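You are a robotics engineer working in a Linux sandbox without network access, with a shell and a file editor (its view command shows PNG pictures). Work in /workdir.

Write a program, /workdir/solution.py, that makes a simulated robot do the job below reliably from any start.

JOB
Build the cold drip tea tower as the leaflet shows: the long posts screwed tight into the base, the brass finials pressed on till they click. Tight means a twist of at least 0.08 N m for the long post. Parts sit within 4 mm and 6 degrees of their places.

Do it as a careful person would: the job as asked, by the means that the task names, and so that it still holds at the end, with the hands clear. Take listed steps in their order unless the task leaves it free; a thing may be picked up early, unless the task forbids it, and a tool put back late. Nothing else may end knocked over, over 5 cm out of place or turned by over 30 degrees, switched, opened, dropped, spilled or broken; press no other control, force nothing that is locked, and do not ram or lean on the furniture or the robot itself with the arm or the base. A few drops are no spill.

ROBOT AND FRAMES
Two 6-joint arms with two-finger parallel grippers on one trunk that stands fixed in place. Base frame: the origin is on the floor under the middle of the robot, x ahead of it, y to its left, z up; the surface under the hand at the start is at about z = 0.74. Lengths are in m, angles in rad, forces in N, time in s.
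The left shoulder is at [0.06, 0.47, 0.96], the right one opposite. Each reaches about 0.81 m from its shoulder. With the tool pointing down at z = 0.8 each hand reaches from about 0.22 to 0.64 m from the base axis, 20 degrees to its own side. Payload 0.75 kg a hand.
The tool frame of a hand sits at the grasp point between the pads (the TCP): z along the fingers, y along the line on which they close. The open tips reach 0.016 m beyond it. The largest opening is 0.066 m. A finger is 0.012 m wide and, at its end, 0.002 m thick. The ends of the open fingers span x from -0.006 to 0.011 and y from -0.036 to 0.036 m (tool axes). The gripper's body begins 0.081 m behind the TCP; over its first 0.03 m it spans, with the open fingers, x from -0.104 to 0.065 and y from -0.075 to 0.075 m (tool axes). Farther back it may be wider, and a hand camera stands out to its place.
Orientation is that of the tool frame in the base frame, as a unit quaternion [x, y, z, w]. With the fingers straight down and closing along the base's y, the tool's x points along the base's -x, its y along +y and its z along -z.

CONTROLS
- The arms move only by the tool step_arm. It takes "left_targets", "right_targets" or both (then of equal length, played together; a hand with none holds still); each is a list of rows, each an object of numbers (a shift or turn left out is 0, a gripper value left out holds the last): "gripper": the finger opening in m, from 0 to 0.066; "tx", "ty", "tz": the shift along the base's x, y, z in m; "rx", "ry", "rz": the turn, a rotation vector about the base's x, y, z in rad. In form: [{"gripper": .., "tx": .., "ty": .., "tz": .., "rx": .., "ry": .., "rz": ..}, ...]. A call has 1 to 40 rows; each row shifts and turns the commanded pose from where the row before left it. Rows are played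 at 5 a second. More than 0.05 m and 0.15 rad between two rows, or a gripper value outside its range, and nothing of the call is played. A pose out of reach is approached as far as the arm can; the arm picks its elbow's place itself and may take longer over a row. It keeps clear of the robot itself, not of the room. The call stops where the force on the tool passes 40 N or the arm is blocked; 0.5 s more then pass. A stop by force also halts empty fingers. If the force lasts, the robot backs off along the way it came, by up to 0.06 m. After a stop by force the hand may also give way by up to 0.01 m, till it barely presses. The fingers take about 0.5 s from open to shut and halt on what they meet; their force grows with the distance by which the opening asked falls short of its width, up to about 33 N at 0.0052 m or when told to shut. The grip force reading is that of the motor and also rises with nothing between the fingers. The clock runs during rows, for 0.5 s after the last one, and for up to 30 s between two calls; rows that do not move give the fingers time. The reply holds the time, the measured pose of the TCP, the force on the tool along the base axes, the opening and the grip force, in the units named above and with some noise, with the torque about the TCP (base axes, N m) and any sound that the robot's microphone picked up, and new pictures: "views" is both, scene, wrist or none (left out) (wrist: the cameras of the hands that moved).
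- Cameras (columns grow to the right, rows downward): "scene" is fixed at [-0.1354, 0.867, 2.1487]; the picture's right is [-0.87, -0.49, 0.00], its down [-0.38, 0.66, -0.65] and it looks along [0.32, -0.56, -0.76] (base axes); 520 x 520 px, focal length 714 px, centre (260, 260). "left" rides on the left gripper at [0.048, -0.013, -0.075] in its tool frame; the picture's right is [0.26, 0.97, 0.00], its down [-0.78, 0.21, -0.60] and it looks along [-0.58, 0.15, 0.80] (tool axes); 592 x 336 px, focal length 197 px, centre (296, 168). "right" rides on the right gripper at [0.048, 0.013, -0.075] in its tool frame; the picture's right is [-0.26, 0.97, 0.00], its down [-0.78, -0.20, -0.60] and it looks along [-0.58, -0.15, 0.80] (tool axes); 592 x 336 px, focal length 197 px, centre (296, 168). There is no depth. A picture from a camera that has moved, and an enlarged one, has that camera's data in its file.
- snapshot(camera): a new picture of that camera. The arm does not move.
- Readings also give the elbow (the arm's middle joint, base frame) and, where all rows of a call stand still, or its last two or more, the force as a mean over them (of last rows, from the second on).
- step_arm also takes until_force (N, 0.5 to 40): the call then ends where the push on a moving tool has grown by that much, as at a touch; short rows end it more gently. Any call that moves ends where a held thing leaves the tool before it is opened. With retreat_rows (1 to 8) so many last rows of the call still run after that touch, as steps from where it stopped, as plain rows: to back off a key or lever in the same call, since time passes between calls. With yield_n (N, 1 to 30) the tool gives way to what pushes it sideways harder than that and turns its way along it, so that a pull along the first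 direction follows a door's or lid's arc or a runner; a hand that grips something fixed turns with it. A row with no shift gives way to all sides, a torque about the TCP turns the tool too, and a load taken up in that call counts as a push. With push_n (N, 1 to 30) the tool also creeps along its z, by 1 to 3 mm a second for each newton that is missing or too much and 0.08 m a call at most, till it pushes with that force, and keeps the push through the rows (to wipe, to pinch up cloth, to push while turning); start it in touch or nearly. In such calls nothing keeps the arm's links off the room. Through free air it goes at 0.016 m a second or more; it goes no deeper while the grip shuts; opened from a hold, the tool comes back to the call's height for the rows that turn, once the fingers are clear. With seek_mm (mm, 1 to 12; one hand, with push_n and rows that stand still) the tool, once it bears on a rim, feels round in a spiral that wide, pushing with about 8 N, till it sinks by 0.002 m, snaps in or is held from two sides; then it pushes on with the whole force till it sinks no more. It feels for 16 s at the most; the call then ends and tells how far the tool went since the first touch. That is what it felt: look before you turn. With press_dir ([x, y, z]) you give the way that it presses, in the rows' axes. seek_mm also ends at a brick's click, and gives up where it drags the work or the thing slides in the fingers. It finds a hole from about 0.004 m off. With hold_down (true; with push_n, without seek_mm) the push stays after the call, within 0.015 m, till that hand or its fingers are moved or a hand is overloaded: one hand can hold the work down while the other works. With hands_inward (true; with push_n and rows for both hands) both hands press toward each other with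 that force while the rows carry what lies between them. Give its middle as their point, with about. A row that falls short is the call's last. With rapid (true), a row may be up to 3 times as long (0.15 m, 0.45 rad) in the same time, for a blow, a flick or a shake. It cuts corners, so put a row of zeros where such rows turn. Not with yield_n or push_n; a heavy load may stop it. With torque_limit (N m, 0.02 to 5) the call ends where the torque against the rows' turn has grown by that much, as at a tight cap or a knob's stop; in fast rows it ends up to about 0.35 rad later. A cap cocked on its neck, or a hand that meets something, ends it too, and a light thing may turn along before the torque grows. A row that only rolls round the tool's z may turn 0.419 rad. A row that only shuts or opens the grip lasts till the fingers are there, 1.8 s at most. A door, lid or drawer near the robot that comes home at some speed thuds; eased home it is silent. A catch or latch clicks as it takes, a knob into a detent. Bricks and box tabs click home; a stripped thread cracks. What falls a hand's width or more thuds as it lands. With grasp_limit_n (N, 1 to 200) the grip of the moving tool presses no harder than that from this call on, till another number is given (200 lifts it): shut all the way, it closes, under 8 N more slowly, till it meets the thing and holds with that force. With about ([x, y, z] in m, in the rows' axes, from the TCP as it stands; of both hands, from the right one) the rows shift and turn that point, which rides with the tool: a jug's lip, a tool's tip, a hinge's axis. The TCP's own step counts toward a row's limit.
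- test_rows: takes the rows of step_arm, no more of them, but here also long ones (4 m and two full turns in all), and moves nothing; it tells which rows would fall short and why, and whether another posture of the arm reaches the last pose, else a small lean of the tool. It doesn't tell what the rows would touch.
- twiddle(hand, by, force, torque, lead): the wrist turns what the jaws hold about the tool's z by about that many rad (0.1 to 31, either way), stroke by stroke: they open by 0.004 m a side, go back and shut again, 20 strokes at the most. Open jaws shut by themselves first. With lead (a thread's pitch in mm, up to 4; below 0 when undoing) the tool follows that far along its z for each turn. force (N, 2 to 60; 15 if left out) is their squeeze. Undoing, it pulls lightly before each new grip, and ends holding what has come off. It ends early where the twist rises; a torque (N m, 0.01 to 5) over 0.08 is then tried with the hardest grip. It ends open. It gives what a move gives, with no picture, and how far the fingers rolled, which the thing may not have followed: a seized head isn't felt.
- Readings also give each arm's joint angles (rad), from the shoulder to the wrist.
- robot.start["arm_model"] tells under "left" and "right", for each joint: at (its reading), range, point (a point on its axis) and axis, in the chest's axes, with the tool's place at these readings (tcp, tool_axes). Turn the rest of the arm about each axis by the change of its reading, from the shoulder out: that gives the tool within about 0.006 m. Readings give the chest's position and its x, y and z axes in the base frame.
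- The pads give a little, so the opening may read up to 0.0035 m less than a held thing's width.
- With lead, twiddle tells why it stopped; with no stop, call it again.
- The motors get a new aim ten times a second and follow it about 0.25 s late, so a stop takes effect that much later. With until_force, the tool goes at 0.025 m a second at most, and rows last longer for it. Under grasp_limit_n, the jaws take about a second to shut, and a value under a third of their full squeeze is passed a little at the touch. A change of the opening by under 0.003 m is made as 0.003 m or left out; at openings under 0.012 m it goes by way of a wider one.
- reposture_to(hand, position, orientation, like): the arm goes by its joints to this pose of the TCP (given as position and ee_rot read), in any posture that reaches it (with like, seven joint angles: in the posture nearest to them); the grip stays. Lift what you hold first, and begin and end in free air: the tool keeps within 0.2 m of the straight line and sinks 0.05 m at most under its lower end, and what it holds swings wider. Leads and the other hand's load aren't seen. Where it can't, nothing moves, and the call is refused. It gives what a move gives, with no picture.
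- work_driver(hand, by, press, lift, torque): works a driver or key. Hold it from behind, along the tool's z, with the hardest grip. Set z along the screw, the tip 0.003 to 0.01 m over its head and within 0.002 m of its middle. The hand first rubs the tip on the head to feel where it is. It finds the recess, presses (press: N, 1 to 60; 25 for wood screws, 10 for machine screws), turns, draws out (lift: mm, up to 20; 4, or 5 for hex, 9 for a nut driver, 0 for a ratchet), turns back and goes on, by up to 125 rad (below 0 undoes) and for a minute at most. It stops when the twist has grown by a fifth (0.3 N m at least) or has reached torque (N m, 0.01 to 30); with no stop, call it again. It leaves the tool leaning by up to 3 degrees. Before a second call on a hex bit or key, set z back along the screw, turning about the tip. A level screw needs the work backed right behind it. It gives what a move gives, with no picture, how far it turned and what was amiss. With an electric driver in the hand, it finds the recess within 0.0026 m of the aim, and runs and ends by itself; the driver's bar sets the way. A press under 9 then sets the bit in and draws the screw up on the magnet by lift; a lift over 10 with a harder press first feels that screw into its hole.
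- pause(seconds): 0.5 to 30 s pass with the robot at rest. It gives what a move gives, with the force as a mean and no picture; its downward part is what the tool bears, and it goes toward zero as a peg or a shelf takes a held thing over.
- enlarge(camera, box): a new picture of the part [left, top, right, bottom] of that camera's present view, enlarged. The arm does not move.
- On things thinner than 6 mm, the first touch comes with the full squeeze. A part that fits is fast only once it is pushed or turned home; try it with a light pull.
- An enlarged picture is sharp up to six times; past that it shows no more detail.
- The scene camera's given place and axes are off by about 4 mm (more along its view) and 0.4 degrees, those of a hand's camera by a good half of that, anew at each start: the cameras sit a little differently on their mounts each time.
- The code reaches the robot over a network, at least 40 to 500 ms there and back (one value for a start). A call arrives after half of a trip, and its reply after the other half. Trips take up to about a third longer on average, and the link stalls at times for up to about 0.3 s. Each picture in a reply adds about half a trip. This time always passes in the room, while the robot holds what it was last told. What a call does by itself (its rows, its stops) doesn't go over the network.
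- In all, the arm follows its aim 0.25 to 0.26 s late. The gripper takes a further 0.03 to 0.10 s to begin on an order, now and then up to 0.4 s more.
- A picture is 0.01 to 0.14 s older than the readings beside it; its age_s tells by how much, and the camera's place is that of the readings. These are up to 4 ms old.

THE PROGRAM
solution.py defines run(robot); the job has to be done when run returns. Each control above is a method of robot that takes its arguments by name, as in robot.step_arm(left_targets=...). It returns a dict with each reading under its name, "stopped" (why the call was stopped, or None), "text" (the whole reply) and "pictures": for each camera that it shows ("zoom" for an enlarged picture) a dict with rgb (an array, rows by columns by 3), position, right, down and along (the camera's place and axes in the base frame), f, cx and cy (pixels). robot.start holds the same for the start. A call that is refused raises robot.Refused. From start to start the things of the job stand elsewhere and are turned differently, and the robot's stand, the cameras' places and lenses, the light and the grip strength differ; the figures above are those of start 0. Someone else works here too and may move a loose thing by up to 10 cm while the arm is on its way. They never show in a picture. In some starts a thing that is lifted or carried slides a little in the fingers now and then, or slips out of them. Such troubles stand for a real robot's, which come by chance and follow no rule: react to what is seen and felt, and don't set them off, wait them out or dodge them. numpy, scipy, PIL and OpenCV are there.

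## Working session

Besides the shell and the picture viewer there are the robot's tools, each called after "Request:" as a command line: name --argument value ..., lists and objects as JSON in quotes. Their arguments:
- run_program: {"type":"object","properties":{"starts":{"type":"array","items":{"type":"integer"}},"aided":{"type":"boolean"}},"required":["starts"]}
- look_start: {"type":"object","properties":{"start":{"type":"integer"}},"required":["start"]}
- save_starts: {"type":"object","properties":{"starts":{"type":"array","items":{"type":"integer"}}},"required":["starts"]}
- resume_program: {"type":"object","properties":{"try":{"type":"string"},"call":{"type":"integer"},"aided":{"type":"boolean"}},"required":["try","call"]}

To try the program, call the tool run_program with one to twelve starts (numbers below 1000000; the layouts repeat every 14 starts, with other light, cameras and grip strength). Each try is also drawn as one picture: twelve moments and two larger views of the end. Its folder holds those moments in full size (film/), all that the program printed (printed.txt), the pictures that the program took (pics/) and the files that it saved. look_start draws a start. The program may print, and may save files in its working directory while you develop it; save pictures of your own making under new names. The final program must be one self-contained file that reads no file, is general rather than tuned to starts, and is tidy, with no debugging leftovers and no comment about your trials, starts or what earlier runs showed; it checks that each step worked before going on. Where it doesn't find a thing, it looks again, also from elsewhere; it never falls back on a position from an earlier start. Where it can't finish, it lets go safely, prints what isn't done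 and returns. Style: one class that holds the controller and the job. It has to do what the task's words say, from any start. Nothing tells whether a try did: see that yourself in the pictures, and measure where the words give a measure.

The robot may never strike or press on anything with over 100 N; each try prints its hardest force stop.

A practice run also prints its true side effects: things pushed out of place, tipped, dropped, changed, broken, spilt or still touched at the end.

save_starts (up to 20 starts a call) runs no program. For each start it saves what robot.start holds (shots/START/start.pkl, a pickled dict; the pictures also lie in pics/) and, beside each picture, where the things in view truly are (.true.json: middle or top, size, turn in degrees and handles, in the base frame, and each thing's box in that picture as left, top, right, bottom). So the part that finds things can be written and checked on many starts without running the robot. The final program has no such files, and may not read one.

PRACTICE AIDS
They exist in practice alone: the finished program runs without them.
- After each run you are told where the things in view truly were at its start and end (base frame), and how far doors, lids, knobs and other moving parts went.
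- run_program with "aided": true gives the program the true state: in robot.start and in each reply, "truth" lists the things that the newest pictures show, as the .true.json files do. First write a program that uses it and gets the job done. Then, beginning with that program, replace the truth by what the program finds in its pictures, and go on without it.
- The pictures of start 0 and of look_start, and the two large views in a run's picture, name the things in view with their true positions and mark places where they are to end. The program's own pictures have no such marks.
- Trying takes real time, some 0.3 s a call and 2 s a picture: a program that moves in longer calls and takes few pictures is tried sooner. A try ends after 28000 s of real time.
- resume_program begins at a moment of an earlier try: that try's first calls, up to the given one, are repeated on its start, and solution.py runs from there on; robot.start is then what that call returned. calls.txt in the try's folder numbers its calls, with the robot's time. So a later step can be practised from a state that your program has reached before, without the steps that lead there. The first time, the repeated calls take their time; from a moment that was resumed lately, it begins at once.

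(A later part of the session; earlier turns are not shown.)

```bash
cd /workdir && cat dev/p5_grasp.py dev/p7_job.py
```

```text
    # ------------------------------------------------------------ choosing a grasp

    def site_costs(self, arm, part, frame, rise, back=APPROACH, beside=None):
        """How awkward it is to hold the part at that frame in each way, to come and go, and to raise it.

        beside gives the joints of the other arm, if that has to stay near.
        """
        how, stand_in = HANDLING[part.kind], Record(drawing=part.drawing, frame=frame)
        tools = frame @ how.tools.reshape(-1, 4, 4)
        stations = [(backed(tools, k * back), how.opening) for k in ((0, .4, 1) if back else (0,))]
        stations += [(shifted(tools, up * UP), how.width) for up in np.arange(rise, 0, -.045)]
        q = inverse(arm, np.array([frames for frames, _ in stations]))
        room = margin(arm, q).min(0)
        costs = np.where(room > 0, .08 / (np.maximum(room, 0) + .04), np.inf)
        for k, (_, opening) in enumerate(stations):
            alive = np.nonzero(np.isfinite(costs))[0]
            centres, radii = arm_balls(arm, q[k, alive], opening)
            gaps = self.room_gaps(centres, radii, [part])
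            if opening == how.opening:
                gaps = np.minimum(gaps, gap_to(stand_in, centres, radii))
            gap = np.minimum(2 * gaps[:, :FINGER_BALLS].min(1), gaps[:, FINGER_BALLS:].min(1))
            if beside is not None:
                gap = np.minimum(gap, self.arm_gaps(arm, centres, radii, beside) - .005)
            costs[alive] += np.where(gap > .003, np.maximum(.015 / np.maximum(gap, .003) - 1, 0) / (1 + k), np.inf)
        return costs.reshape(how.tools.shape[:2])

    def site(self, part, frame, rise):
        """The costs at that frame by arm, way, turn of the part that makes no difference to it, and remaining azimuth."""
        period = len(AZIMUTHS) // 3 if part.kind == "shelf" else 1
        costs = np.array([self.site_costs(arm, part, frame, rise) + HANDLING[part.kind].dislike / 2 for arm in self.arms])
        return Record(frame=frame, costs=costs.reshape(2, -1, len(AZIMUTHS) // period, period), period=period)

    def leg(self, part, start, end):
        """The easiest grasp that takes the part from one site to another."""
        costs = start.costs.min(2) + end.costs.min(2)
        hand, way, phase = np.unravel_index(costs.argmin(), costs.shape)
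        first, last = (site.costs[hand, way, :, phase].argmin() * site.period for site in (start, end))
        return Record(arm=self.arms[hand], part=part, cost=costs.min(), tool=HANDLING[part.kind].tools[way, first + phase],
                      origin=start.frame, goal=end.frame, final=True,
                      spin=pose(np.zeros(3), about(2, AZIMUTHS[last] - AZIMUTHS[first])))

    def free_spots(self, part, count):
        """Places on the board with room round them, within easy reach of the arms."""
        spots = self.board + lattice(.02, BOARD[0] - .045, BOARD[1] - .045, 0)
        room = np.min([norm((spots - middle(other))[:, :2]) - other.drawing.radius - .03 * other.seated
                       for other in self.around(part)], 0) - part.drawing.radius
        reaches = np.array([norm((spots - arm.shoulder)[:, :2]) for arm in self.arms])
        merit = np.minimum(room, .06) - .3 * np.maximum(reaches.min(0) - .5, 0) - .3 * np.maximum(reaches.max(0) - .62, 0)
        chosen = []
        for k in np.argsort(-merit):
            if room[k] > .02 and len(chosen) < count and all(norm(spots[k] - spot) > .05 for spot in chosen):
                chosen.append(spots[k])
        return chosen

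    def stopovers(self, part):
        """Sites where the part can be set down to be gripped anew."""
        spots = self.free_spots(part, 10)
        frames = [pose(spot) for spot in spots if part.kind not in ("long post", "shelf", "globe")]
        if part.kind == "globe":
            frames = [shifted(cup.frame, .001 * UP) for cup in self.fixtures if cup.kind == "cup"]
        elif lean(part.frame) > 1:
            frames += [frame for spot in spots[:3] for frame in resting(part.drawing, spot, np.pi / 2, AZIMUTHS[::3])]
        return [self.site(part, frame, LIFT) for frame in frames]

    def relays(self, part, start, end, stops):
        """The first legs of ways that lead over one or two of the stops; each costs as much as its whole way."""
        onward = np.array([self.leg(part, stop, end).cost for stop in stops])
        grasps = [self.leg(part, start, stop) for stop in stops]
        for grasp, stop, direct in zip(grasps, stops, onward):
            further = min(self.leg(part, stop, other).cost + rest for other, rest in zip(stops, onward))
            grasp.cost, grasp.final = grasp.cost + STOPOVER + min(direct, STOPOVER + further), False
        return grasps

    def choose_grasp(self, part, step):
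        """The first leg of the easiest way of the part to the step's seat."""
        start, end = self.site(part, part.frame, LIFT), self.site(part, self.seat_of(step), HANDLING[part.kind].rise)
        grasps = [self.leg(part, start, end)]
        if grasps[0].cost > 2 * STOPOVER and np.isfinite(start.costs).any():
            grasps += self.relays(part, start, end, self.stopovers(part))
        return min(grasps, key=lambda grasp: grasp.cost)

    def choose_rescue(self, part):
        """The grasp that moves the part away if the growing tower would shut it in, or None."""
        step = [step for step in self.steps if step.kind == part.kind][-1]
        start, fixtures = self.site(part, part.frame, LIFT), self.fixtures
        ghost = Record(**{**vars(self.base), "drawing": drawing([], [], [(82, 0, step.height / MM)])})
        self.fixtures = fixtures + [ghost]
        shut_in = self.site(part, part.frame, LIFT).costs.min() > start.costs.min() + STOPOVER
        stops = self.stopovers(part) if shut_in else []
        self.fixtures = fixtures
        if stops:
            end = self.site(part, self.seat_of(step), HANDLING[part.kind].rise)
            grasp = min(self.relays(part, start, end, stops), key=lambda grasp: grasp.cost)
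            return grasp if np.isfinite(grasp.cost) else None
        return None

    def choose_bearing(self, arm, post):
        """The tool frame in which the shut fingers best bear on the base, well away from the post, and its cost."""
        spots = apply(self.base.frame, np.vstack([r * heading(AZIMUTHS[::2]) + .018 * UP for r in (.012, .028, .06, .072)]))
        axes = tool_axes(AZIMUTHS[:, None], TILTS[TILTS < 1][::2]).reshape(-1, 3, 3)
        tools = pose(spots[:, None] - axes @ FINGERTIP, axes).reshape(-1, 4, 4)
        q = inverse(arm, np.array([tools, backed(tools, APPROACH)]))
        room = margin(arm, q).min(0)
        tools, (centres, radii) = tools[room > 0], arm_balls(arm, q[:, room > 0], 0)
        gaps = self.room_gaps(centres, radii, [self.base])
        gaps[..., FINGER_BALLS:] = np.minimum(gaps, gap_to(self.base, centres, radii))[..., FINGER_BALLS:]
        busy = place(post.frame) + .05 * unit(self.other(arm).shoulder - place(post.frame))
        apart = (norm((centres[0] - busy)[..., :2]) - radii).min(-1)
        costs = .04 / (room[room > 0] + .04) + .02 / np.clip(gaps.min((0, 2)), .001, .02) + .2 / np.maximum(apart, .01)
        costs += tools[:, 2, 2] + 20 * norm((apply(tools, FINGERTIP[None])[:, 0] - place(self.base.frame))[:, :2])
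        return tools[costs.argmin()], costs.min()

    def choose_turning(self, part):
        """The hand and the way to hold the standing post that make for long, easy strokes, while the other holds the base."""
        how, frame, choices = HANDLING[part.kind], pose(place(part.frame)), []
        for arm in self.arms:
            bearing, effort = self.choose_bearing(self.other(arm), part)
            beside = inverse(self.other(arm), bearing)
            costs = worst = self.site_costs(arm, part, frame, 0, 0, beside) + how.dislike
            entries = self.site_costs(arm, part, frame, 0, APPROACH, beside)
            for steps in range(1, 19):
                worst = np.maximum(worst, np.roll(costs, -steps, 1))
                easiest = np.min([np.roll(entries, -k, 1) for k in range(steps + 1)], 0)
                total = worst + .3 * easiest + 40 / steps + .5 * effort
                way, low = np.unravel_index(total.argmin(), total.shape)
                entry = np.roll(entries[way], -low)[:steps + 1].argmin()
                choices.append(Record(cost=total.min(), arm=arm, part=part, tool=how.tools[way, low], bearing=bearing,
                                      entry=AZIMUTHS[entry], sweep=AZIMUTHS[steps]))
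        return min(choices, key=lambda choice: choice.cost)

    # ------------------------------------------------------------ the job

    def loose(self):
        return [part for part in self.parts if not part.seated and not part.lost]

    def plan(self, step):
        """The next grasp: one that saves a part from being shut in, or else one that serves the step."""
        for part in self.loose():
            if part.kind not in (step.kind, "long post", "shelf") and norm(place(part.frame) - part.safe_at) > .01:
                grasp = self.choose_rescue(part)
                if grasp:
                    return grasp
                part.safe_at = place(part.frame)
        alike = [other for other in self.steps if other.height == step.height and other.part is None]
        grasps = [[self.choose_grasp(part, other) for part in self.loose() if part.kind == step.kind] for other in alike]
        if not grasps[0]:
            raise Setback(f"no {step.kind} is to be found")
        costs = np.minimum([[grasp.cost for grasp in row] for row in grasps], [[1000]] + [[100]] * (len(alike) - 1))
        rows, columns = linear_sum_assignment(costs)
        grasp = grasps[0][columns[0] if rows[0] == 0 else costs[0].argmin()]
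        if not np.isfinite(grasp.cost):
            raise Setback(f"no way is found to bring the {step.kind} to its place")
        return grasp

    def fit_part(self, arm, step):
        """Puts the held part in its place, lets go of it and checks that it stays there."""
        part = arm.held
        watcher = self.put(arm, step)
        step.done = self.press(arm) if step.kind == "finial" else step.kind != "long post"
        self.let_go(arm)
        part.frame = self.seat_of(step)
        step.part, part.seated = part, True
        miss = self.confirm(step, (arm, watcher))
        if miss is None or norm(miss[:2]) > .003 or abs(miss[2]) > (step.entry if step.kind == "finial" else .003) or norm(miss[3:5]) > .08:
            step.part, step.done, part.seated, part.lost = None, False, False, miss is None
            raise Setback(f"the {step.kind} does not sit in its place")

    def press_again(self, step):
        site = self.site(step.part, step.part.frame, 0)
        grasp = self.leg(step.part, site, site)
        self.seize(grasp)
        step.done = self.press(grasp.arm)
        self.let_go(grasp.arm)
        miss = self.confirm(step, [grasp.arm])
        step.done |= miss is not None and miss[2] > -.001

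    def advance(self, step):
        """Does the next thing that the step needs."""
        arm = next((arm for arm in self.arms if arm.held), None)
        if step.part is not None:
            (self.screw if step.kind == "long post" else self.press_again)(step)
        elif arm is None:
            self.check_scene()
            self.take(self.plan(step))
        elif arm.grasp.final:
            self.fit_part(arm, step)
        else:
            self.set_down(arm, arm.grasp.goal @ arm.grasp.spin)

    def recover(self):
        """Brings both hands into free air after a setback, and notes what has slipped out of them."""
        for arm in self.arms:
            part = arm.held
            if part and arm.width < HANDLING[part.kind].width - .008:
                arm.held, part.lost = None, not part.seated
            with suppress(Setback):
                self.resync(arm, arm.joints)
                if arm.held and arm.held.seated:
                    self.let_go(arm)
                elif arm.held:
                    self.nudge(arm, place(arm.frame), .03 * UP, step=.007)
                elif self.clearance(arm, arm.joints[None])[0] < .02:
                    self.grip(arm, min(arm.width + .016, OPEN))
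                    self.nudge(arm, place(arm.frame), -APPROACH * arm.frame[:3, 2], step=.008)

    def carry_out(self, step):
        """Works at the step till it is done, or till setbacks or detours have become too many."""
        setbacks = 0
        for _ in range(40):
            try:
                self.advance(step)
            except Setback as trouble:
                print(f"Setback: {trouble}.")
                setbacks += 1
                self.recover()
            if step.done or setbacks > 6:
                break
        return step.done

    def withdraw(self):
        """Sets down what a hand still holds and takes both hands away from the work."""
        for arm in self.arms:
            with suppress(Setback):
                if arm.held:
                    self.put_aside(arm)
                self.park(arm)

    def put_aside(self, arm):
        """Sets the held part down where it was taken from."""
        self.set_down(arm, arm.grasp.origin)

    def build(self):
        try:
            self.prepare()
        except Setback as trouble:
            print(f"The tower is not begun: {trouble}.")
            return
        for step in self.steps:
            if not self.carry_out(step):
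                break
        self.withdraw()
        missing = [step.kind for step in self.steps if not step.done]
        print(f"Not done: {', '.join(missing)}." if missing else "The tower is built.")
```

```bash
cd /workdir && cat dev/p6_carry.py
```

```text
    # ------------------------------------------------------------ taking

    def locate(self, views, part, reach):
        """Finds a resting part anew within reach of where it was. Tells whether it is there."""
        before, step, others = part.frame, reach / 8, self.around(part)
        frames = shifted(before, lattice(step, reach, reach, 0))
        part.frame = frames[support_at(views, part, frames, step, others).argmax()]
        tilt = .03 if lean(before) > .05 else .003
        fit(views, [part], [slide([part], pose(landmark(part)), .003, .05, .0015, tilt)], others, slack=1.5 * step)
        self.trace(self.right, part, twist_between(before, part.frame))
        if trust(part) < .35:
            part.frame = before
            return False
        return True

    def close_up(self, camera, part):
        size = part.drawing
        return self.shoot(camera, middle(part), max(size.height / 2, size.radius) + .02)

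    def seize(self, grasp):
        """Comes at the part along the fingers, looking at it twice, and grips it."""
        arm, part, how = grasp.arm, grasp.part, HANDLING[grasp.part.kind]
        self.travel(arm, inverse(arm, backed(part.frame @ grasp.tool, APPROACH)))
        self.grip(arm, how.opening)
        for reach, back in ((.012, .028), (.004, .013)):
            if not self.locate([self.close_up(self.camera_of(arm), part)], part, reach) and back > .02:
                part.lost = not part.seated
                raise Setback(f"the {part.kind} is not where it was")
            goal = backed(part.frame @ grasp.tool, back)
            if back > .02:
                self.glide(arm, goal)
            self.settle(arm, place(goal), .002)
        self.settle(arm, place(part.frame @ grasp.tool), .001, tries=3)
        self.trace(arm, part, twist_between(arm.frame, part.frame @ grasp.tool))
        self.grip(arm, 0, grasp_limit_n=how.squeeze)
        if abs(arm.width - how.width) > .007:
            part.lost = not part.seated
            raise Setback(f"the {part.kind} is not between the fingers")
        arm.held, arm.hold, arm.grasp = part, np.linalg.inv(arm.frame) @ part.frame, grasp

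    def take(self, grasp):
        arm, part = grasp.arm, grasp.part
        self.seize(grasp)
        if part.kind == "shelf" and place(part.frame)[2] < self.board[2] + .03:
            self.fixtures.append(new_part("stand", pose(self.surface(place(part.frame)))))
        self.nudge(arm, place(arm.frame), LIFT * UP, step=.007)

    def let_go(self, arm):
        """Opens the fingers and draws them back along themselves."""
        part, arm.held = arm.held, None
        self.grip(arm, HANDLING[part.kind].opening)
        self.nudge(arm, place(arm.frame), -APPROACH * arm.frame[:3, 2], step=.008)

    # ------------------------------------------------------------ putting

    def tower(self):
        return [part for part in self.parts if part.seated]

    def seat_of(self, step, above=0.0):
        """The frame where the step's part belongs, as the tower now stands."""
        base = self.base.frame
        frame = pose(place(base) * [1, 1, 0] + (self.board[2] + step.height + above) * UP, about(2, yaw(base)))
        frame = shifted(frame, frame[:3, :3] @ step.offset)
        below = [earlier.part for earlier in self.steps if earlier.height < step.height and earlier.part]
        pins = np.array([top(part) for part in below if part.kind.endswith("post")][-3:])
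        rings = [earlier.part for earlier in self.steps if earlier.kind in ("shelf", "globe") and earlier.part and earlier is not step]
        if step.kind in ("short post", "finial") and len(pins) == 3:
            frame[:2, 3] = pins[norm(pins - place(frame)).argmin(), :2]
        elif step.kind == "shelf" and len(pins) == 3:
            centre = pins[:, :2].mean(0)
            spokes = (pins[:, :2] - centre) @ [1, 1j] * np.exp(-1j * yaw(base))
            frame = pose(np.r_[centre, frame[2, 3]], about(2, yaw(base) + np.angle((spokes ** 3).sum()) / 3))
        elif step.kind in ("glass", "globe", "lid") and rings:
            frame[:2, 3] = top(rings[-1])[:2]
        return frame

    def observe(self, cameras, centre, half, motions, part, pivot=None):
        """Measures the part and the tower against each other in new pictures of these cameras.

        With a pivot, the frame of a grip, it also searches if the part has slid or swung there.
        """
        views = [self.shoot(camera, centre, half + .02 * (k == 0)) for k, camera in enumerate(cameras)]
        near = [other for other in self.tower() if other is not part and gap_to(other, centre[None], 0.0)[0] < half + .06]
        motions = motions + [wobble(camera, .0015, .005) for camera in cameras[1:]]
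        motions += [wobble(other, .00015, .0015) for other in near if other.kind not in ("base", "long post")]
        things, expected = [*cameras, part, *self.tower()], [camera.frame for camera in cameras]

        def attempt(parts, slack):
            fit(views, parts, motions + [slide(self.tower(), self.base.frame, .001, .01, 0, 0)], self.parts, slack)
            return sum(each.seen * (each.match - .6) for each in parts)

        start = remember(things)
        if attempt(near, .004) < -10:
            recall(start)
            self.retrace(views, near)
            attempt(near, .004)
        aligned, results = remember(things), []
        for guess in [part.frame] + (self.slips(views, part, pivot) if pivot is not None else []):
            recall(aligned)
            part.frame = guess
            attempt([part] + near, .003)
            if part.kind == "shelf" and self.find_holes(views, part, .35):
                attempt([part] + near, .003)
            results.append((trust(part) - .03 * len(results), remember(things)))
        recall(max(results, key=lambda result: result[0])[1])
        if trust(part) > .5:
            for camera, frame in zip(cameras, expected):
                self.realign(camera.arm, apply(camera.frame @ np.linalg.inv(frame), centre[None])[0] - centre)
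        return views

    def realign(self, arm, shift):
        """Takes most of a camera's measured shift into its arm's error model, where older such shifts fade."""
        change = .8 * (arm.bias + shift) - arm.bias
        arm.bias, arm.errors[6:9] = arm.bias + change, arm.errors[6:9] + change
        arm.frame = true_frame(arm, arm.joints)

    def retrace(self, views, parts):
        """Searches where the tower, to which these parts belong, has slid to."""
        for step, half in ((.004, .024), (.0015, .0045)):
            trials = lattice(step, half, half, .75 * half)
            moves = pose(place(self.base.frame) + trials * [1, 1, 0], about(2, trials[:, 2] / .066)) @ pose(-place(self.base.frame))
            support = sum(support_at(views, part, moves @ part.frame, step, self.parts) * (part.seen + 1) ** .5 for part in parts)
            for part in self.tower():
                part.frame = moves[(support - 5 * norm(trials)).argmax()] @ part.frame

    def slips(self, views, part, pivot):
        """The frame to which the part seems to have slid or swung in that grip, if there is one."""
        along, across = part.frame[:3, 2], pivot[:3, 1]
        trials = lattice(.002, .018, .008, .012)
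        shifts = np.outer(trials[:, 0], along) + np.outer(trials[:, 1], np.cross(along, across))
        frames = pose(place(pivot) + shifts, turn(np.outer(trials[:, 2] / .05, across))) @ shifted(part.frame, -place(pivot))
        best = (support_at(views, part, frames, .002, self.around(part)) - 2 * norm(trials)).argmax()
        return [frames[best]] if trials[best].any() else []

    def find_holes(self, views, part, half):
        """Turns a disc about its axis, by up to that much, to where its holes show. Tells whether that is elsewhere."""
        angles = np.linspace(-half, half, 43)
        frames = part.frame @ pose(np.zeros(3), about(2, angles))
        best = (support_at(views, part, frames, .002, self.around(part)) - .01 * np.abs(angles)).argmax()
        if abs(angles[best]) > .03:
            part.frame = frames[best]
        return abs(angles[best]) > .03

    def observe_held(self, arm, centre, half, watcher):
        """Measures where the held part is, against the tower and in the hand."""
        part, tool, cameras = arm.held, arm.frame, [self.camera_of(hand) for hand in (arm, watcher) if hand]
        own, lens = cameras[0], np.linalg.inv(tool) @ cameras[0].frame
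        motions = [motion([own, part], tool, *[.0012] * 3, *[.003] * 3), wobble(own, .0001, .0005), motion([part], tool, *IN_HAND)]
        self.observe(cameras, centre, half, motions, part, tool)
        arm.hold = lens @ np.linalg.inv(own.frame) @ part.frame

    def miss(self, part, seat):
        """The twist that takes the part to the seat; only a shelf's turn about its axis matters."""
        twist = np.r_[place(seat) - place(part.frame), np.cross(part.frame[:3, 2], seat[:3, 2])]
        if part.kind == "shelf":
            twist[5] = wrap(3 * (yaw(seat) - yaw(part.frame))) / 3
        return twist

    def steer(self, arm, twist):
        """Moves the held part by this twist. The big joints jerk when they reverse, so on a short way down
        the wrist alone corrects sideways, as long as that leaves the part nearly square."""
        part = arm.frame @ arm.hold
        slopes = jacobian(arm, arm.joints + misreading(arm, arm.joints), place(part) - arm.errors[6:9])
        modes = np.c_[np.linalg.solve(slopes, np.eye(6)[2]), np.eye(6)[:, 3:]]
        weights = np.array([1, 1, 1, .015, .015, .06 if arm.held.kind == "shelf" else .01])
        move = modes @ np.linalg.lstsq(weights[:, None] * (slopes @ modes), weights * twist, rcond=None)[0]
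        rest = twist - slopes @ move
        if -.015 < twist[2] < 0 and norm(rest[:2]) < .0005 and askew(arm.held, rest) < SQUARE:
            self.follow(arm, np.linspace(arm.joints, arm.joints + move, 3)[1:])
        else:
            self.glide(arm, nudged(part, twist) @ np.linalg.inv(arm.hold), step=.007)

    def push(self, arm, force, frame=None):
        """Bears straight down with that force, by leading each soft joint as far as it will give."""
        q = arm.joints if frame is None else inverse(arm, frame)
        give = -force * jacobian(arm, q, place(arm.held.frame if arm.held else arm.frame))[2] / STIFFNESS
        self.send(arm, np.linspace(arm.command, q - arm.sag + give + arm.play * np.tanh(give / arm.play), 4)[1:])

    def bring(self, grasp, step):
        """Carries the part over its seat and posts the other hand to watch. Returns the watcher, if there is one."""
        arm, how, other = grasp.arm, HANDLING[step.kind], self.other(grasp.arm)
        seat = self.seat_of(step)
        tool = seat @ grasp.spin @ np.linalg.inv(arm.hold)
        if norm((place(tool) - place(arm.frame))[:2]) < .02:
            self.glide(arm, shifted(tool, how.rise * UP))
        else:
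            self.travel(arm, inverse(arm, shifted(tool, how.rise * UP)))
        poses = [shifted(tool, step.entry * UP), tool, backed(tool, APPROACH)]
        mouth = place(seat) + (step.entry + .004) * UP
        if step.kind == "shelf":
            points = mouth + HOLES @ seat[:3, :3].T - .01 * UP
        else:
            points = mouth + np.outer([0, .5, .9], UP) * min(arm.held.drawing.height, .13 if step.kind in GLASSWARE else .05)
        across = np.arctan2(tool[1, 1], tool[0, 1])
        return other if self.look_from(other, points, .22, .4, across, inverse(arm, np.array(poses))) else None

    def focus(self, step, above):
        """The centre and half size of what to look at when the part is that high above its seat."""
        size = DRAWINGS[step.kind]
        half = max(size.radius + .01, min(size.height * .7, .06 if size.opaque else .09), .03)
        return place(self.seat_of(step, above + min(size.height / 2, half - .02))), half

    def aim(self, arm, step, watcher):
        """Lowers the held part look by look till it hovers squarely just over its seat. Returns its miss of the mouth."""
        part, unseen = arm.held, 0
        for looks in range(14):
            above = place(part.frame)[2] - place(self.seat_of(step))[2]
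            centre, half = self.focus(step, above)
            self.observe_held(arm, centre, half + .015 * (looks == 0), watcher)
            miss = self.miss(part, self.seat_of(step, step.entry))
            self.trace(arm, part, miss)
            if trust(part) < .35:
                unseen += 1
                if unseen == 3:
                    break
                continue
            gap, leeway = -miss[2], 1 + looks / 10
            if gap < .007 and norm(miss[:2]) < .001 * leeway and askew(part, miss) < SQUARE * leeway:
                return miss
            miss[2] += .018 if gap > .025 else max(gap - .006, .0045) if gap > .007 else .002 if gap > .004 else .013
            self.steer(arm, miss)
        raise Setback(f"the {part.kind} can't be aimed at its place")

    def sink(self, arm, step, miss):
        """Lowers the aimed part into its seat. Returns how far it stays above it."""
        floor = place(arm.frame @ arm.hold)[2] + miss[2] - step.entry

        def left():
            self.trace(arm, arm.held, np.array([place(arm.held.frame)[2] - floor]))
            return place(arm.held.frame)[2] - floor

        self.steer(arm, miss - min(step.entry + .002, .006) * np.eye(6)[2])
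        if left() > step.entry - .0025:
            self.push(arm, 3)
        if left() < step.entry - .002:
            if left() > .001:
                self.nudge(arm, place(arm.held.frame), -(left() + .002) * UP, step=.003, learn=False)
            for force in (3, 7):
                if left() > .0015 and step.kind != "finial":
                    self.push(arm, force)
        return left()

    def put(self, arm, step):
        """Sets the held part into its seat. Returns the hand that watched, if one did."""
        watcher = self.bring(arm.grasp, step)
        for _ in range(4):
            left = self.sink(arm, step, self.aim(arm, step, watcher))
            if left < (step.entry - .002 if step.kind == "finial" else .002):
                return watcher
            self.nudge(arm, place(arm.frame), (step.entry + .014 - left) * UP)
        raise Setback(f"the {step.kind} does not go in")

    def confirm(self, step, hands):
        """Measures where the released part has come to rest. Returns its miss, or None if it is not there."""
        part, cameras = step.part, [self.camera_of(hand) for hand in hands if hand]
        motions = [wobble(cameras[0], .0012, .003), motion([part], pose(middle(part)), .001, .001, .002, .02, .02, .02)]
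        self.observe(cameras, *self.focus(step, 0), motions, part, hands[0].frame)
        miss = self.miss(part, self.seat_of(step))
        self.trace(hands[0], part, miss)
        return miss if trust(part) > .3 else None

    def set_down(self, arm, goal):
        """Sets the held part down at that frame."""
        part = arm.held
        self.travel(arm, inverse(arm, shifted(goal, LIFT * UP) @ np.linalg.inv(arm.hold)))
        self.observe_held(arm, middle(part), part.drawing.height / 2 + .02, None)
        self.steer(arm, self.miss(part, shifted(goal, .012 * UP)))
        self.nudge(arm, place(part.frame), (place(goal)[2] - place(part.frame)[2] - .002) * UP, step=.003, learn=False)
        self.let_go(arm)
        part.frame = pose(np.r_[place(part.frame)[:2], place(goal)[2]], goal[:3, :3])

    # ------------------------------------------------------------ pressing and screwing

    def press(self, arm):
        """Pushes the held finial straight down, harder and harder, till it clicks. Tells whether it did."""
        start, drift, clicks = arm.frame, np.zeros(3), self.clicks
        for force in (6, 11, 16, 20, 24):
            drift += .7 * (place(arm.frame) - place(start)) * [1, 1, 0]
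            self.push(arm, force, shifted(start, (place(arm.frame) - place(start)) * UP - drift))
            self.trace(arm, arm.held, np.r_[force / 1e3, twist_between(start, arm.frame)])
            if self.clicks > clicks:
                break
        self.push(arm, 0, shifted(start, (place(arm.frame) - place(start)) * UP))
        return self.clicks > clicks

    def hold_base(self, arm, tool):
        """Bears on the base with shut fingers, so that it can't slide."""
        self.travel(arm, inverse(arm, backed(tool, APPROACH)))
        self.glide(arm, shifted(tool, .01 * UP), opening=0, grasp_limit_n=12)
        self.nudge(arm, place(arm.frame), place(tool) - place(arm.frame) - .002 * UP, learn=False)
        self.push(arm, 14)

    def release_base(self, arm):
        self.push(arm, 0)
        self.glide(arm, shifted(backed(arm.frame, APPROACH), .005 * UP))
        self.grip(arm, HANDLING["long post"].opening)

    def thread_left(self, arm, step):
        """Measures where the post stands and how far it has still to go in."""
        part, cameras = step.part, [self.camera_of(hand) for hand in (arm, self.other(arm))]
        motions = [motion(cameras[:1], pose(place(cameras[0].frame)), .0002, .0002, .002, .001, .001, .001),
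                   motion([part], part.frame, .0001, .0001, .001, .003, .003, 0)]
        self.observe(cameras, place(part.frame) + .02 * UP, .05, motions, part)
        if trust(part) < .35:
            raise Setback("the post is not to be seen")
        return place(part.frame)[2] - place(self.base.frame)[2] - step.height + THREAD.length

    def swept(self, way, start, end):
        """The tool frames of a turn about the post between two angles."""
        angles = np.linspace(start, end, int(abs(end - start) / .135) + 2)
        return pose(place(way.part.frame), about(2, angles)) @ way.tool

    def stroke(self, way):
        """Turns the post clockwise with a grip so light that it slips before the thread can suffer."""
        arm, path = way.arm, self.swept(way, way.sweep, 0)
        self.settle(arm, place(path[0]), .0015, tries=1)
        self.grip(arm, 0, grasp_limit_n=12)
        if abs(arm.width - HANDLING["long post"].width) > .007:
            raise Setback("the post is not between the fingers")
        self.follow(arm, inverse(arm, path), learn=False)

    def screw(self, step):
        """Turns the standing post in, stroke by stroke, till it is down and sinks no more though it is turned on."""
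        part, opening = step.part, HANDLING[step.kind].opening
        way = self.choose_turning(part)
        arm, at, lefts = way.arm, way.entry, []
        self.hold_base(self.other(arm), way.bearing)
        self.travel(arm, inverse(arm, backed(self.swept(way, at, at)[0], APPROACH)), may_displace=False)
        self.thread_left(arm, step)
        self.glide(arm, self.swept(way, at, at)[0], opening=opening)
        span = int(np.ceil(4 / way.sweep))
        while not step.done and len(lefts) * way.sweep < 2 * THREAD.angle:
            path = inverse(arm, self.swept(way, at, way.sweep))
            self.follow(arm, path, opening=opening, wait=2)
            self.resync(arm, path[-1])
            lefts.append(self.thread_left(arm, step))
            self.trace(arm, part, np.r_[step.turned / 1e3, lefts[-1], twist_between(self.home, self.base.frame)[[0, 1, 5]]])
            self.stroke(way)
            at, step.turned = 0, step.turned + way.sweep
            stalled = len(lefts) > span and lefts[-1 - span] - lefts[-1] < .0005
            step.done = stalled and lefts[-1] < .002 and step.turned > THREAD.angle + 4
        self.follow(arm, inverse(arm, self.swept(way, at, way.entry)), opening=opening, wait=2)
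        self.nudge(arm, place(arm.frame), -APPROACH * arm.frame[:3, 2], step=.008)
        self.release_base(self.other(arm))
        if not step.done:
            raise Setback("the post does not screw in")
        part.frame = shifted(self.seat_of(step), -THREAD.length * UP)
```

```bash
cd /workdir && cat dev/p8_survey.py dev/dbg.py dev/e15.py dev/mkp.sh
```

```text
    # ------------------------------------------------------------ finding things

    def overview(self):
        """The scene camera's picture at twice its size."""
        width, height = self.optics["scene"].size // 2
        tiles = [[self.call("enlarge", camera="scene", box=[int(x), int(y), int(x + width), int(y + height)])["pictures"]["zoom"]
                  for x in (0, width)] for y in (0, height)]
        view = make_view({**tiles[0][0], "rgb": np.vstack([np.hstack([tile["rgb"] for tile in row]) for row in tiles])}, self.scene)
        self.mask_robot(view)
        return view

    def around(self, part):
        return [other for other in self.parts + self.fixtures if other is not part and other.frame is not None]

    def surface(self, points):
        """The points brought down onto the board or, beside it, onto the table."""
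        beside = (np.abs(points - self.board)[..., :2] > BOARD[:2]).any(-1)
        return points * [1, 1, 0] + (self.board[2] - BOARD[2] * beside)[..., None] * UP

    def refine(self, views, part, tilt):
        """Fits a roughly placed part, which may tilt that far, to the views. Tells how well they bear it out."""
        views, others = best_views(views, part, 5), self.around(part)
        pivot, rise = pose(landmark(part)), .0001 if len(views) == 1 else .006 if tilt else .001
        if part.kind in ("base", "shelf"):
            fit(views, [part], [slide([part], pivot, .003, 0, rise)], others, slack=.004)
            self.find_holes(views, part, 1.05)
        for slack in (.006, .003) if tilt else (.004,):
            fit(views, [part], [slide([part], pivot, .003, .03 + tilt, rise, tilt)], others, slack)
        return trust(part)

    def settle_on(self, views, part, frames):
        """Refines the part from each of these frames and keeps the best, rather upright than tilted. Returns its merit."""
        trials = [(frame, 0) for frame in frames if not lean(frame)] + [(frame, .1) for frame in frames if len(views) > 1]
        results = []
        for part.frame, tilt in trials:
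            merit = self.refine(views, part, tilt) - .8 * tilt
            clashes = any(overlap(part, other) for other in self.parts if not other.lost and other is not part)
            results.append((merit - clashes, part.frame))
        merit, part.frame = max(results, key=lambda result: result[0])
        return merit

    def tumble(self, views, part):
        """The frames, of all directions near the part's place, that the views bear out best."""
        views, others, size = best_views(views, part, 4), self.around(part), part.drawing
        centre, trials = landmark(part), []
        for tilt in np.linspace(0, np.pi, 11):
            for azimuth in np.linspace(0, 2 * np.pi, int(18 * np.sin(tilt)) + 1, endpoint=False):
                part.frame = resting(size, self.surface(centre), tilt, azimuth)
                part.frame = shifted(part.frame, (centre - landmark(part)) * [1, 1, 0])
                frames = shifted(part.frame, lattice(.003, .012, .012, .003))
                support = support_at(views, part, frames, .003, others)
                trials.append((support.max() + (not tilt), frames[support.argmax()]))
        return [frame for _, frame in sorted(trials, key=lambda trial: -trial[0])[:7]]

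    def candidates(self, kind, views, half, tilt, count):
        """The likeliest places of such a part, resting with that tilt, that near the board's middle."""
        probe, step = new_part(kind), .004
        size, others = probe.drawing, [other for other in self.around(probe) if not other.lost]
        spots = self.surface(self.board + lattice(step, *half, 0))
        for other in self.parts:
            if not other.lost:
                spots = spots[gap_to(other, spots + size.radius * UP, .5 * min(size.radius, size.height)) > 0]
        trials = [resting(size, spots + (0 if tilt else RAISED.get(kind, 0)) * UP, tilt, azimuth)
                  for azimuth in (np.arange(0, 2 * np.pi, 4 * step / size.height) if tilt else [0])]
        support, found = np.array([scan(views, probe, frames, step, others) for frames in trials]), []
        for _ in range(count):
            trial, spot = np.unravel_index(support.argmax(), support.shape)
            support[:, norm(spots - spots[spot]) < 1.5 * size.radius] = 0
            found.append(new_part(kind, trials[trial][spot]))
        return found

    def lost(self, kind=None):
        return [part for part in self.parts if part.lost and kind in (None, part.kind)]

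    def accept(self, views, probe, frames):
        """Takes the probe's place for a lost part of its kind, if the views bear it out."""
        if self.lost(probe.kind) and self.settle_on(views, probe, frames) > FOUND[probe.kind in GLASSWARE]:
            part = min(self.lost(probe.kind), key=lambda part: 1 if part.frame is None else norm(middle(part) - middle(probe)))
            part.frame, part.lost = probe.frame, False

    def find(self, kind, views, half=FIELD):
        """Searches the views for the lost parts of that kind, as they usually stand."""
        if self.lost(kind):
            probes = self.candidates(kind, views, half, 0, len(self.lost(kind)) + 3)
            for probe in sorted(probes, key=lambda probe: -self.settle_on(views, Record(**vars(probe)), [probe.frame])):
                self.accept(views, probe, [probe.frame])

    def find_fallen(self, kind, views):
        """Searches the views for lost parts that lie in any way, and takes a close look at what may be one."""
        probes = [probe for tilt in (0, np.pi / 2) for probe in self.candidates(kind, views, FIELD, tilt, 4)]
        merits = [self.settle_on(views, probe, [probe.frame] + self.tumble(views, probe)) for probe in probes]
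        seen = []
        for k in np.argsort(merits)[::-1]:
            probe = probes[k]
            if self.lost(kind) and merits[k] > .3 and len(seen) < 3 and all(norm(middle(probe) - spot) > .02 for spot in seen):
                seen.append(middle(probe))
                close = self.inspect(probe)
                self.accept(close, probe, [probe.frame] + self.tumble(close, probe))

    def inspect(self, part):
        """Close views of the part from several sides."""
        arm = min((arm for arm in self.arms if not arm.held), key=lambda arm: norm(arm.shoulder - middle(part)))
        views = [self.close_up(self.scene, part)]
        for elevation, azimuth in ((1.2, None), (.6, 0), (.6, np.pi / 2)):
            if self.look_from(arm, middle(part), .2, elevation, azimuth, [self.other(arm).joints], room=.04):
                views.append(self.close_up(self.camera_of(arm), part))
        return views

    def search(self, views):
        """Looks over the table from more and more places, till no part is lost."""
        spots = [self.board + [x, y, 0] for x in (-.1, .12) for y in (-.38, -.19, 0, .19, .38)]
        while True:
            for kind in KIT:
                if len(views) > 1:
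                    self.find(kind, views)
                if len(spots) in (0, 6) and self.lost(kind):
                    self.find_fallen(kind, views)
            if not self.lost() or not spots:
                break
            spot = spots.pop(int(np.argmin([self.promise(spot, views) for spot in spots])))
            for arm in sorted(self.arms, key=lambda arm: norm(arm.shoulder - spot))[:1 + (abs(spot[1]) < .2)]:
                if not arm.held and self.look_from(arm, spot, .28, 1.15, None, [self.other(arm).joints], room=.05):
                    views.append(self.shoot(self.camera_of(arm)))
        self.leaflet = max([self.leaflet] + [middle(part)[0] + part.drawing.radius + .01 - self.board[0]
                                             for part in self.parts if not part.lost])

    def check_scene(self):
        """Looks whether the loose parts are still in their places, and searches for those that are not."""
        view = self.shoot(self.scene, self.board, BOARD[1] + .03)
        for part in self.parts:
            if not part.seated and not part.lost:
                edges = outline(view, part, hiders(view, part, self.around(part)))
                if len(edges.points) > 30:
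                    part.lost = support_at([view], part, shifted(part.frame, lattice(.002, .002, .002, 0)), .002, self.around(part)).max() < .15
        if self.lost():
            for arm in self.arms:
                self.park(arm, ASIDE)
            self.search([self.overview()])

    def promise(self, spot, views):
        """Low for a spot near where a lost part was last, or one that no view shows from near."""
        places = [middle(part) for part in self.lost() if part.frame is not None]
        if places:
            return norm(np.array(places) - spot).min()
        return sum(in_sight(view, spot) / norm(place(view.camera.frame) - spot) ** 2 for view in views)

    # ------------------------------------------------------------ calibrating

    def calibrate(self, views, parts, motions, slack, afresh=False):
        """Sharpens the arms' error models by fitting the parts' outlines to these views, or makes them afresh."""
        cameras = [view.camera for view in views if view.camera is not self.scene]
        arms = [arm for arm in self.arms if any(camera.arm is arm for camera in cameras)]
        doubts = [ARM_DOUBT if afresh else arm.doubt for arm in arms]
        errors = [[(camera, camera_slopes(arm, camera.joints) @ doubt) for camera in cameras if camera.arm is arm]
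                  for arm, doubt in zip(arms, doubts)]
        for camera in cameras:
            camera.frame = camera_frame(camera.arm, camera.joints)
        gone = np.ravel([afresh * arm.errors / np.diag(ARM_DOUBT) for arm in arms])
        motions = errors + motions + [wobble(camera, .0005, .0015) for camera in cameras]
        amounts, covariance = fit(views, parts, motions, self.parts, slack, gone)
        for k, (arm, doubt) in enumerate(zip(arms, doubts)):
            own = slice(k * len(ARM_DOUBT), (k + 1) * len(ARM_DOUBT))
            arm.errors, arm.doubt = arm.errors + doubt @ amounts[own], doubt @ np.linalg.cholesky(covariance[own, own])
        self.take_in(self.now)

    def adjust(self, views, slack):
        """Fits the arms, the scene camera and all found parts to each other."""
        parts = [part for part in self.parts if not part.lost]
        motions = [wobble(self.scene, .006, .008), slide(parts, self.base.frame, .01, .01, 0, 0)]
        motions += [slide([part], part.frame, .005, .03, .0002 if part is self.base else .002) for part in parts]
        self.calibrate(views, parts, motions, slack, afresh=True)
        self.board = place(self.base.frame) * [1, 1, 0] + self.board * UP

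    def sight(self, view):
        """Takes one picture of a hand's camera into its arm's error model, if it shows the found parts."""
        camera, arm, parts = view.camera, view.camera.arm, [part for part in self.parts if not part.lost]
        before = arm.errors, arm.doubt
        guess = camera.frame = camera_frame(arm, camera.joints)
        slopes = camera_slopes(arm, camera.joints) @ arm.doubt
        half = np.clip(2.5 * norm(slopes[3:]).max(), .03, .14)
        swivel([view], parts, half, half / 7)
        spread = slopes @ slopes.T + np.diag(np.repeat([.004, .01], 3)) ** 2
        arm.errors = arm.errors + arm.doubt @ slopes.T @ np.linalg.solve(spread, twist_between(guess, camera.frame))
        self.calibrate([view], parts, [wobble(camera, .001, .003)], .012)
        seen = sum(part.seen for part in parts)
        if seen > 60 and sum(part.seen * part.match for part in parts) > .5 * seen:
            return True
        arm.errors, arm.doubt = before
        return False

    def tour(self, arm):
        """Takes pictures of the board from high postures that bring out the arm's errors."""
        toward, views = np.arctan2(*(self.board - arm.shoulder)[1::-1]), []
        for reach, height, off, tilt, swing, roll in TOUR:
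            azimuth = toward + arm.side * off
            spot = arm.shoulder * [1, 1, 0] + reach * heading(azimuth) + height * UP
            self.move(arm, [inverse(arm, pose(spot, tool_axes(azimuth + swing, tilt, roll)))])
            views.append(self.shoot(self.camera_of(arm)))
        self.move(arm, [PARKED * [arm.side, 1, 1, 1, 1, 1]])
        return views

    def prepare(self):
        """Finds the base, calibrates the arms and the cameras, and finds all parts."""
        for arm in self.arms:
            self.resync(arm, arm.joints)
        for posture in (ASIDE, PARKED, ASIDE):
            for arm in self.arms:
                self.move(arm, np.array([PARKED, posture]) * [arm.side, 1, 1, 1, 1, 1])
            overview = self.overview()
            self.find("base", [overview], half=(.2, .4))
            if not self.base.lost:
                break
        else:
            raise Setback("the base is not to be seen")
        self.board = place(self.base.frame) * [1, 1, 0] + self.board * UP
        self.find("shelf", [overview])
        self.register([overview] + [view for arm in self.arms for view in self.tour(arm)])

    def register(self, pictures):
        views = pictures[:1]
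        for _ in range(2):
            views += [view for view in pictures if not any(view is known for known in views) and self.sight(view)]
            self.adjust(views, .008)
        if min(sum(view.camera.name == name for view in views) for name in HANDS) < 4:
            raise Setback("the hands' cameras do not make out the base")
        for part in self.parts[:3]:
            if not part.lost:
                self.refine(views, part, 0)
        for kind in ("shelf", "short post", "long post"):
            self.find(kind, views)
        self.adjust(views, .004)
        for view in pictures[1:]:
            if not any(view is known for known in views):
                view.camera.frame = camera_frame(view.camera.arm, view.camera.joints)
        self.home = self.base.frame
        posts = [place(part.frame) for part in self.parts if part.kind == "long post" and not part.lost]
        self.fixtures = [new_part("rack", pose(self.surface(a + t * (b - a))))
                         for a in posts for b in posts if norm(a - b) < .08 for t in (-.25, .25)]
        self.search(pictures)
        cups = [cup for cup in self.candidates("cup", pictures, BOARD[:2], 0, 3) if self.refine(pictures, cup, 0) > .45]
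        self.fixtures += cups or [new_part("cup", pose(self.surface(place(part.frame))))
                                  for part in self.parts if part.kind == "globe" and not part.lost]

import pickle, time, traceback, resource
from PIL import Image
np.set_printoptions(precision=1,suppress=True,linewidth=200)
def L(*a):
    with open('log.txt','a') as f: print(*a,file=f)
def overlay(view,parts,others=()):
    im=view.rgb.clip(0,255).astype(np.uint8).copy()
    cs,_=cv2.findContours(view.hidden,cv2.RETR_LIST,cv2.CHAIN_APPROX_NONE); cv2.drawContours(im,cs,-1,(0,200,255),1)
    for p in parts:
        e=outline(view,p,[o for o in (*parts,*others) if o is not p])
        for u in project(view,e.points)[0]: im[int(u[1]),int(u[0])]=(0,0,255); im[int(u[1])-1,int(u[0])]=(0,255,0)
    return im
def mkpart(kind,p,R=np.eye(3),sure=True):
    x=new_part(kind,pose(p,R)); x.seated=kind=="base"; return x
def kit(B):
    B=np.array([B[0],B[1],.75]); P=[mkpart('base',B)]+[mkpart('shelf',B+o) for o in ([-.095,.205,.012],[.085,.305,.012])]
    for y in (-.15,-.22,-.29): P+=[mkpart('long post',B+[.13,y,.007]),mkpart('short post',B+[.035,y,0])]
    return P
KIND={'tea flask':'flask','leaf glass':'glass','water globe':'globe','globe lid':'lid','brass finial':'finial','ring shelf':'shelf','tower base':'base','long post':'long post','short post':'short post'}
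ARM0=pickle.load(open('/workdir/shots/0/start.pkl','rb'))['arm_model']
class Dev(TowerBuilder):
    npic=0
    def __init__(s,robot):
        s.log=[]; super().__init__(robot)
    def call(s,control,**kw):
        r=s.raw=super().call(control,**kw)
        s.log.append((control,kw,{k:v for k,v in r.items() if k!='pictures'},[(a.joints,a.command,a.sag.copy()) for a in s.arms]))
        if 'text' in r:
            extra=[l for l in r['text'].split('\n') if not l.startswith(('t:','left_','right_','chest','left joints','right joints')) and 'has an f' not in l and l.strip() and l.strip()!='taken']
            extra=[l for l in extra if not l.startswith('stops so far')]
            if extra or r.get('stopped'): L('  [%d %s]'%(s.ncall0+len(s.log),control),r.get('stopped'),extra)
        return r
    def show(s,arm,tag='',goal=None):
        e='' if goal is None else twist_between(goal,arm.frame)*1e3
        print('%d t%.0f'%(len(s.log),s.now['t']),tag,place(arm.frame)*1e3,e,'lag',(arm.joints-arm.command)*1e3,'F',arm.force,'w%.1f'%(arm.width*1e3),s.now[arm.name+'_finger_force'])
    def pic(s,view,parts=None,tag=''):
        s.npic+=1; Image.fromarray(overlay(view,s.parts if parts is None else parts)).save('d%04d_%03d_%s%s.png'%(s.ncall0+len(s.log),s.npic,view.camera.name,tag))
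    def shoot(s,*a,**k):
        s.last=super().shoot(*a,**k); return s.last
    def tshow(s,part,tag=''):
        t=s.truth(part.kind,middle(part)); L('   truth',tag,part.kind,t,'est mid',middle(part)*1e3,'z0 %.1f'%(place(part.frame)[2]*1e3),'lean',part.frame[:2,2]*1e3)
    def trace(s,arm,p,m):
        if getattr(s,'lasttrace',None)==(len(s.log),len(m)): return
        s.lasttrace=(len(s.log),len(m))
        L('   %d t%.0f'%(s.ncall0+len(s.log),s.now['t']),p.kind,p.seen,'%.2f'%p.match,m*1e3,'F',arm.force,'w%.1f'%(arm.width*1e3))
    def observe(s,*a,**k):
        s.views=super().observe(*a,**k); s.seenparts=[Record(**vars(p)) for p in s.parts if p.seated or s.carried(p)]; return s.views
    def pics(s,tag=''):
        for v in s.views: s.pic(v,s.seenparts,tag)
    def dump(s,name='state.pkl'):
        pickle.dump(dict(arms=s.arms,parts=s.parts,scene=s.scene,log=s.log),open(name,'wb'))
    ncall0=0
    def ckpt(s,tag=''):
        n=s.ncall0+len(s.log); d={k:v for k,v in s.__dict__.items() if k not in('robot','raw','log','now','views','last','seenparts')}
        for v in d['optics'].values(): v.rgb=None; v.slopes={}; v.hidden=None
        pickle.dump(d,open('ck_%d.pkl'%n,'wb')); L('CKPT',n,tag,'t',s.now['t'])
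    @classmethod
    def resume(cls,robot,path):
        s=cls.__new__(cls); s.__dict__.update(pickle.load(open(path,'rb'))); s.robot=robot; s.log=[]; s.ncall0=int(path.split('_')[-1][:-4]); s.npic=0
        for a in s.arms:
            if not hasattr(a,'bias'): a.bias=np.zeros(3)
            a.play=make_arm(a.name,ARM0[a.name],np.array([0,0,.96])).play
        for p in s.parts+getattr(s,'fixtures',[]):
            p.drawing=DRAWINGS[p.kind]
            if not hasattr(p,'safe_at'): p.safe_at=np.zeros(3)
            if not hasattr(p,'seated'): p.seated=p.kind=='base'
        s.take_in(robot.start if 'left_position' in robot.start else s.call('pause',seconds=.5)); return s
    def truth(s,kind,near=None,cam='scene'):
        T=[t for t in s.call('snapshot',camera=cam).get('truth',[]) if KIND.get(t['name'])==kind]
        if near is not None: T=sorted(T,key=lambda t:norm(np.array(t['centre'])-near))[:1]
        return [(t['centre'],t['yaw'],t['tilt'],t['foot_top_z']) for t in T]
    def true_parts(s,things):
        for t in things:
            k=KIND.get(t['name'])
            if k in ('flask','glass','globe','lid','finial'):
                c=np.array(t['centre']); p=np.array([c[0],c[1],t['foot_top_z'][0]])
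                if not any(o.kind==k and norm(place(o.frame)-p)<.02 for o in s.parts): s.parts.append(mkpart(k,p,sure=False))
    def get(s,kind,i=0): return [p for p in s.parts if p.kind==kind][i]
    def devworld(s,B):
        s.base=s.parts[0]; s.home=pose([*B,.75]); s.B=np.array([*B,.768]); s.board=np.array([*B,.75]); s.leaflet=.225; s.chance=np.random.default_rng(0)
        s.fixtures=[mkpart('rack',s.board+[.13,y,0]) for y in np.linspace(-.13,-.31,7)]+[mkpart('cup',s.board+[-.085,-.35,0])]
    def plan(s,step):
        t=time.process_time(); g=super().plan(step); T=g.part.frame@g.tool; T2=g.goal@g.spin@g.tool
        L('== plan',step.kind,':',g.part.kind,place(g.part.frame)*1e3,g.arm.name,'cost %.1f tilt %.2f>%.2f'%(g.cost,np.arccos(-T[2,2]),np.arccos(-T2[2,2])),'cpu %.1f'%(time.process_time()-t),'t%.0f'%s.now['t'],'final' if g.final else place(g.goal)*1e3)
        return g
    def advance(s,step):
        try: super().advance(step)
        except Setback as e:
            L('!! SETBACK',s.ncall0+len(s.log),'t%.0f'%s.now['t'],step.kind,e); s.nset=getattr(s,'nset',0)+1
            s.pic(s.last,[p for p in s.parts if p.frame is not None],'set')
            if hasattr(s,'views') and s.views[-1] is s.last: s.pics('set')
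            if s.nset>MAXSET: raise RuntimeError('too many setbacks')
            raise
    def retrace(s,views,parts):
        f=s.base.frame; super().retrace(views,parts); L('   retrace',[(p.kind,p.seen,round(p.match,2)) for p in parts],twist_between(f,s.base.frame)[[0,1,5]]*1e3)
    def padinfo(s,arm,part):
        M=np.linalg.inv(arm.frame)@part.frame; a=M[:3,2]; p=place(M); n=unit(np.cross(a,[0,1,0])); n*=np.sign(n[2]); 
        return 'off %.1f y %.1f tilt %.2f w %.1f ff %.1f'%((p-[.0035,0,0])@n*1e3,(p-a*(p@a))[1]*1e3,np.arccos(-arm.frame[2,2]),arm.width*1e3,s.now[arm.name+'_finger_force'])
    def stroke(s,way):
        super().stroke(way); o=s.other(way.arm); L('      stroke %.2f'%way.sweep,s.padinfo(way.arm,way.part),'Tz',s.now[way.arm.name+'_torque'][2],'F',way.arm.force,'holder',o.force)
    def aim(s,arm,step,watcher):
        m=super().aim(arm,step,watcher); s.pics('aim'+step.kind.replace(' ','')); return m
    def confirm(s,step,hands):
        m=super().confirm(step,hands); s.pics('conf'+step.kind.replace(' ','')); return m
    def carry_out(s,step):
        if step.done: return True
        ok=super().carry_out(step)
        if ok: s.tshow(step.part); s.tshow(s.base)
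        s.ckpt('%s %s cpu %.0f wall %.0f mem %d'%(step.kind,ok,time.process_time(),time.time()-T0,resource.getrusage(0).ru_maxrss/1024)); return ok and not (STOP and STOP(s,step))
    def prepare(s):
        if s.ncall0: return
        super().prepare()
        for p in s.parts+s.fixtures:
            if p.frame is None: L('  lost',p.kind)
            elif p.kind!='rack': L('  ',p.kind,middle(p)*1e3,'lean %.0f'%np.degrees(lean(p.frame)),p.seen,'%.2f'%p.match)
        s.ckpt('prepared cpu %.0f wall %.0f'%(time.process_time(),time.time()-T0))
T0=time.time(); MAXSET=5; STOP=None
def go(b):
    try: b.build()
    except Exception:
        L(traceback.format_exc()[-1500:]); print(traceback.format_exc()[-150:]); b.ckpt('fail')
    pickle.dump([(c,k,{a:v for a,v in r.items() if a not in('truth','arm_model')},j) for c,k,r,j in b.log],open('calls.pkl','wb'))
def run(robot): go(Dev(robot))
#!/bin/bash
cd /workdir/dev; cat p0_math.py p1_shapes.py p2_vision.py p3_ctl.py $(ls p[4-8]_*.py 2>/dev/null) dbg.py "$@" > ../solution.py; python3 -c "import ast;ast.parse(open('../solution.py').read())"
```

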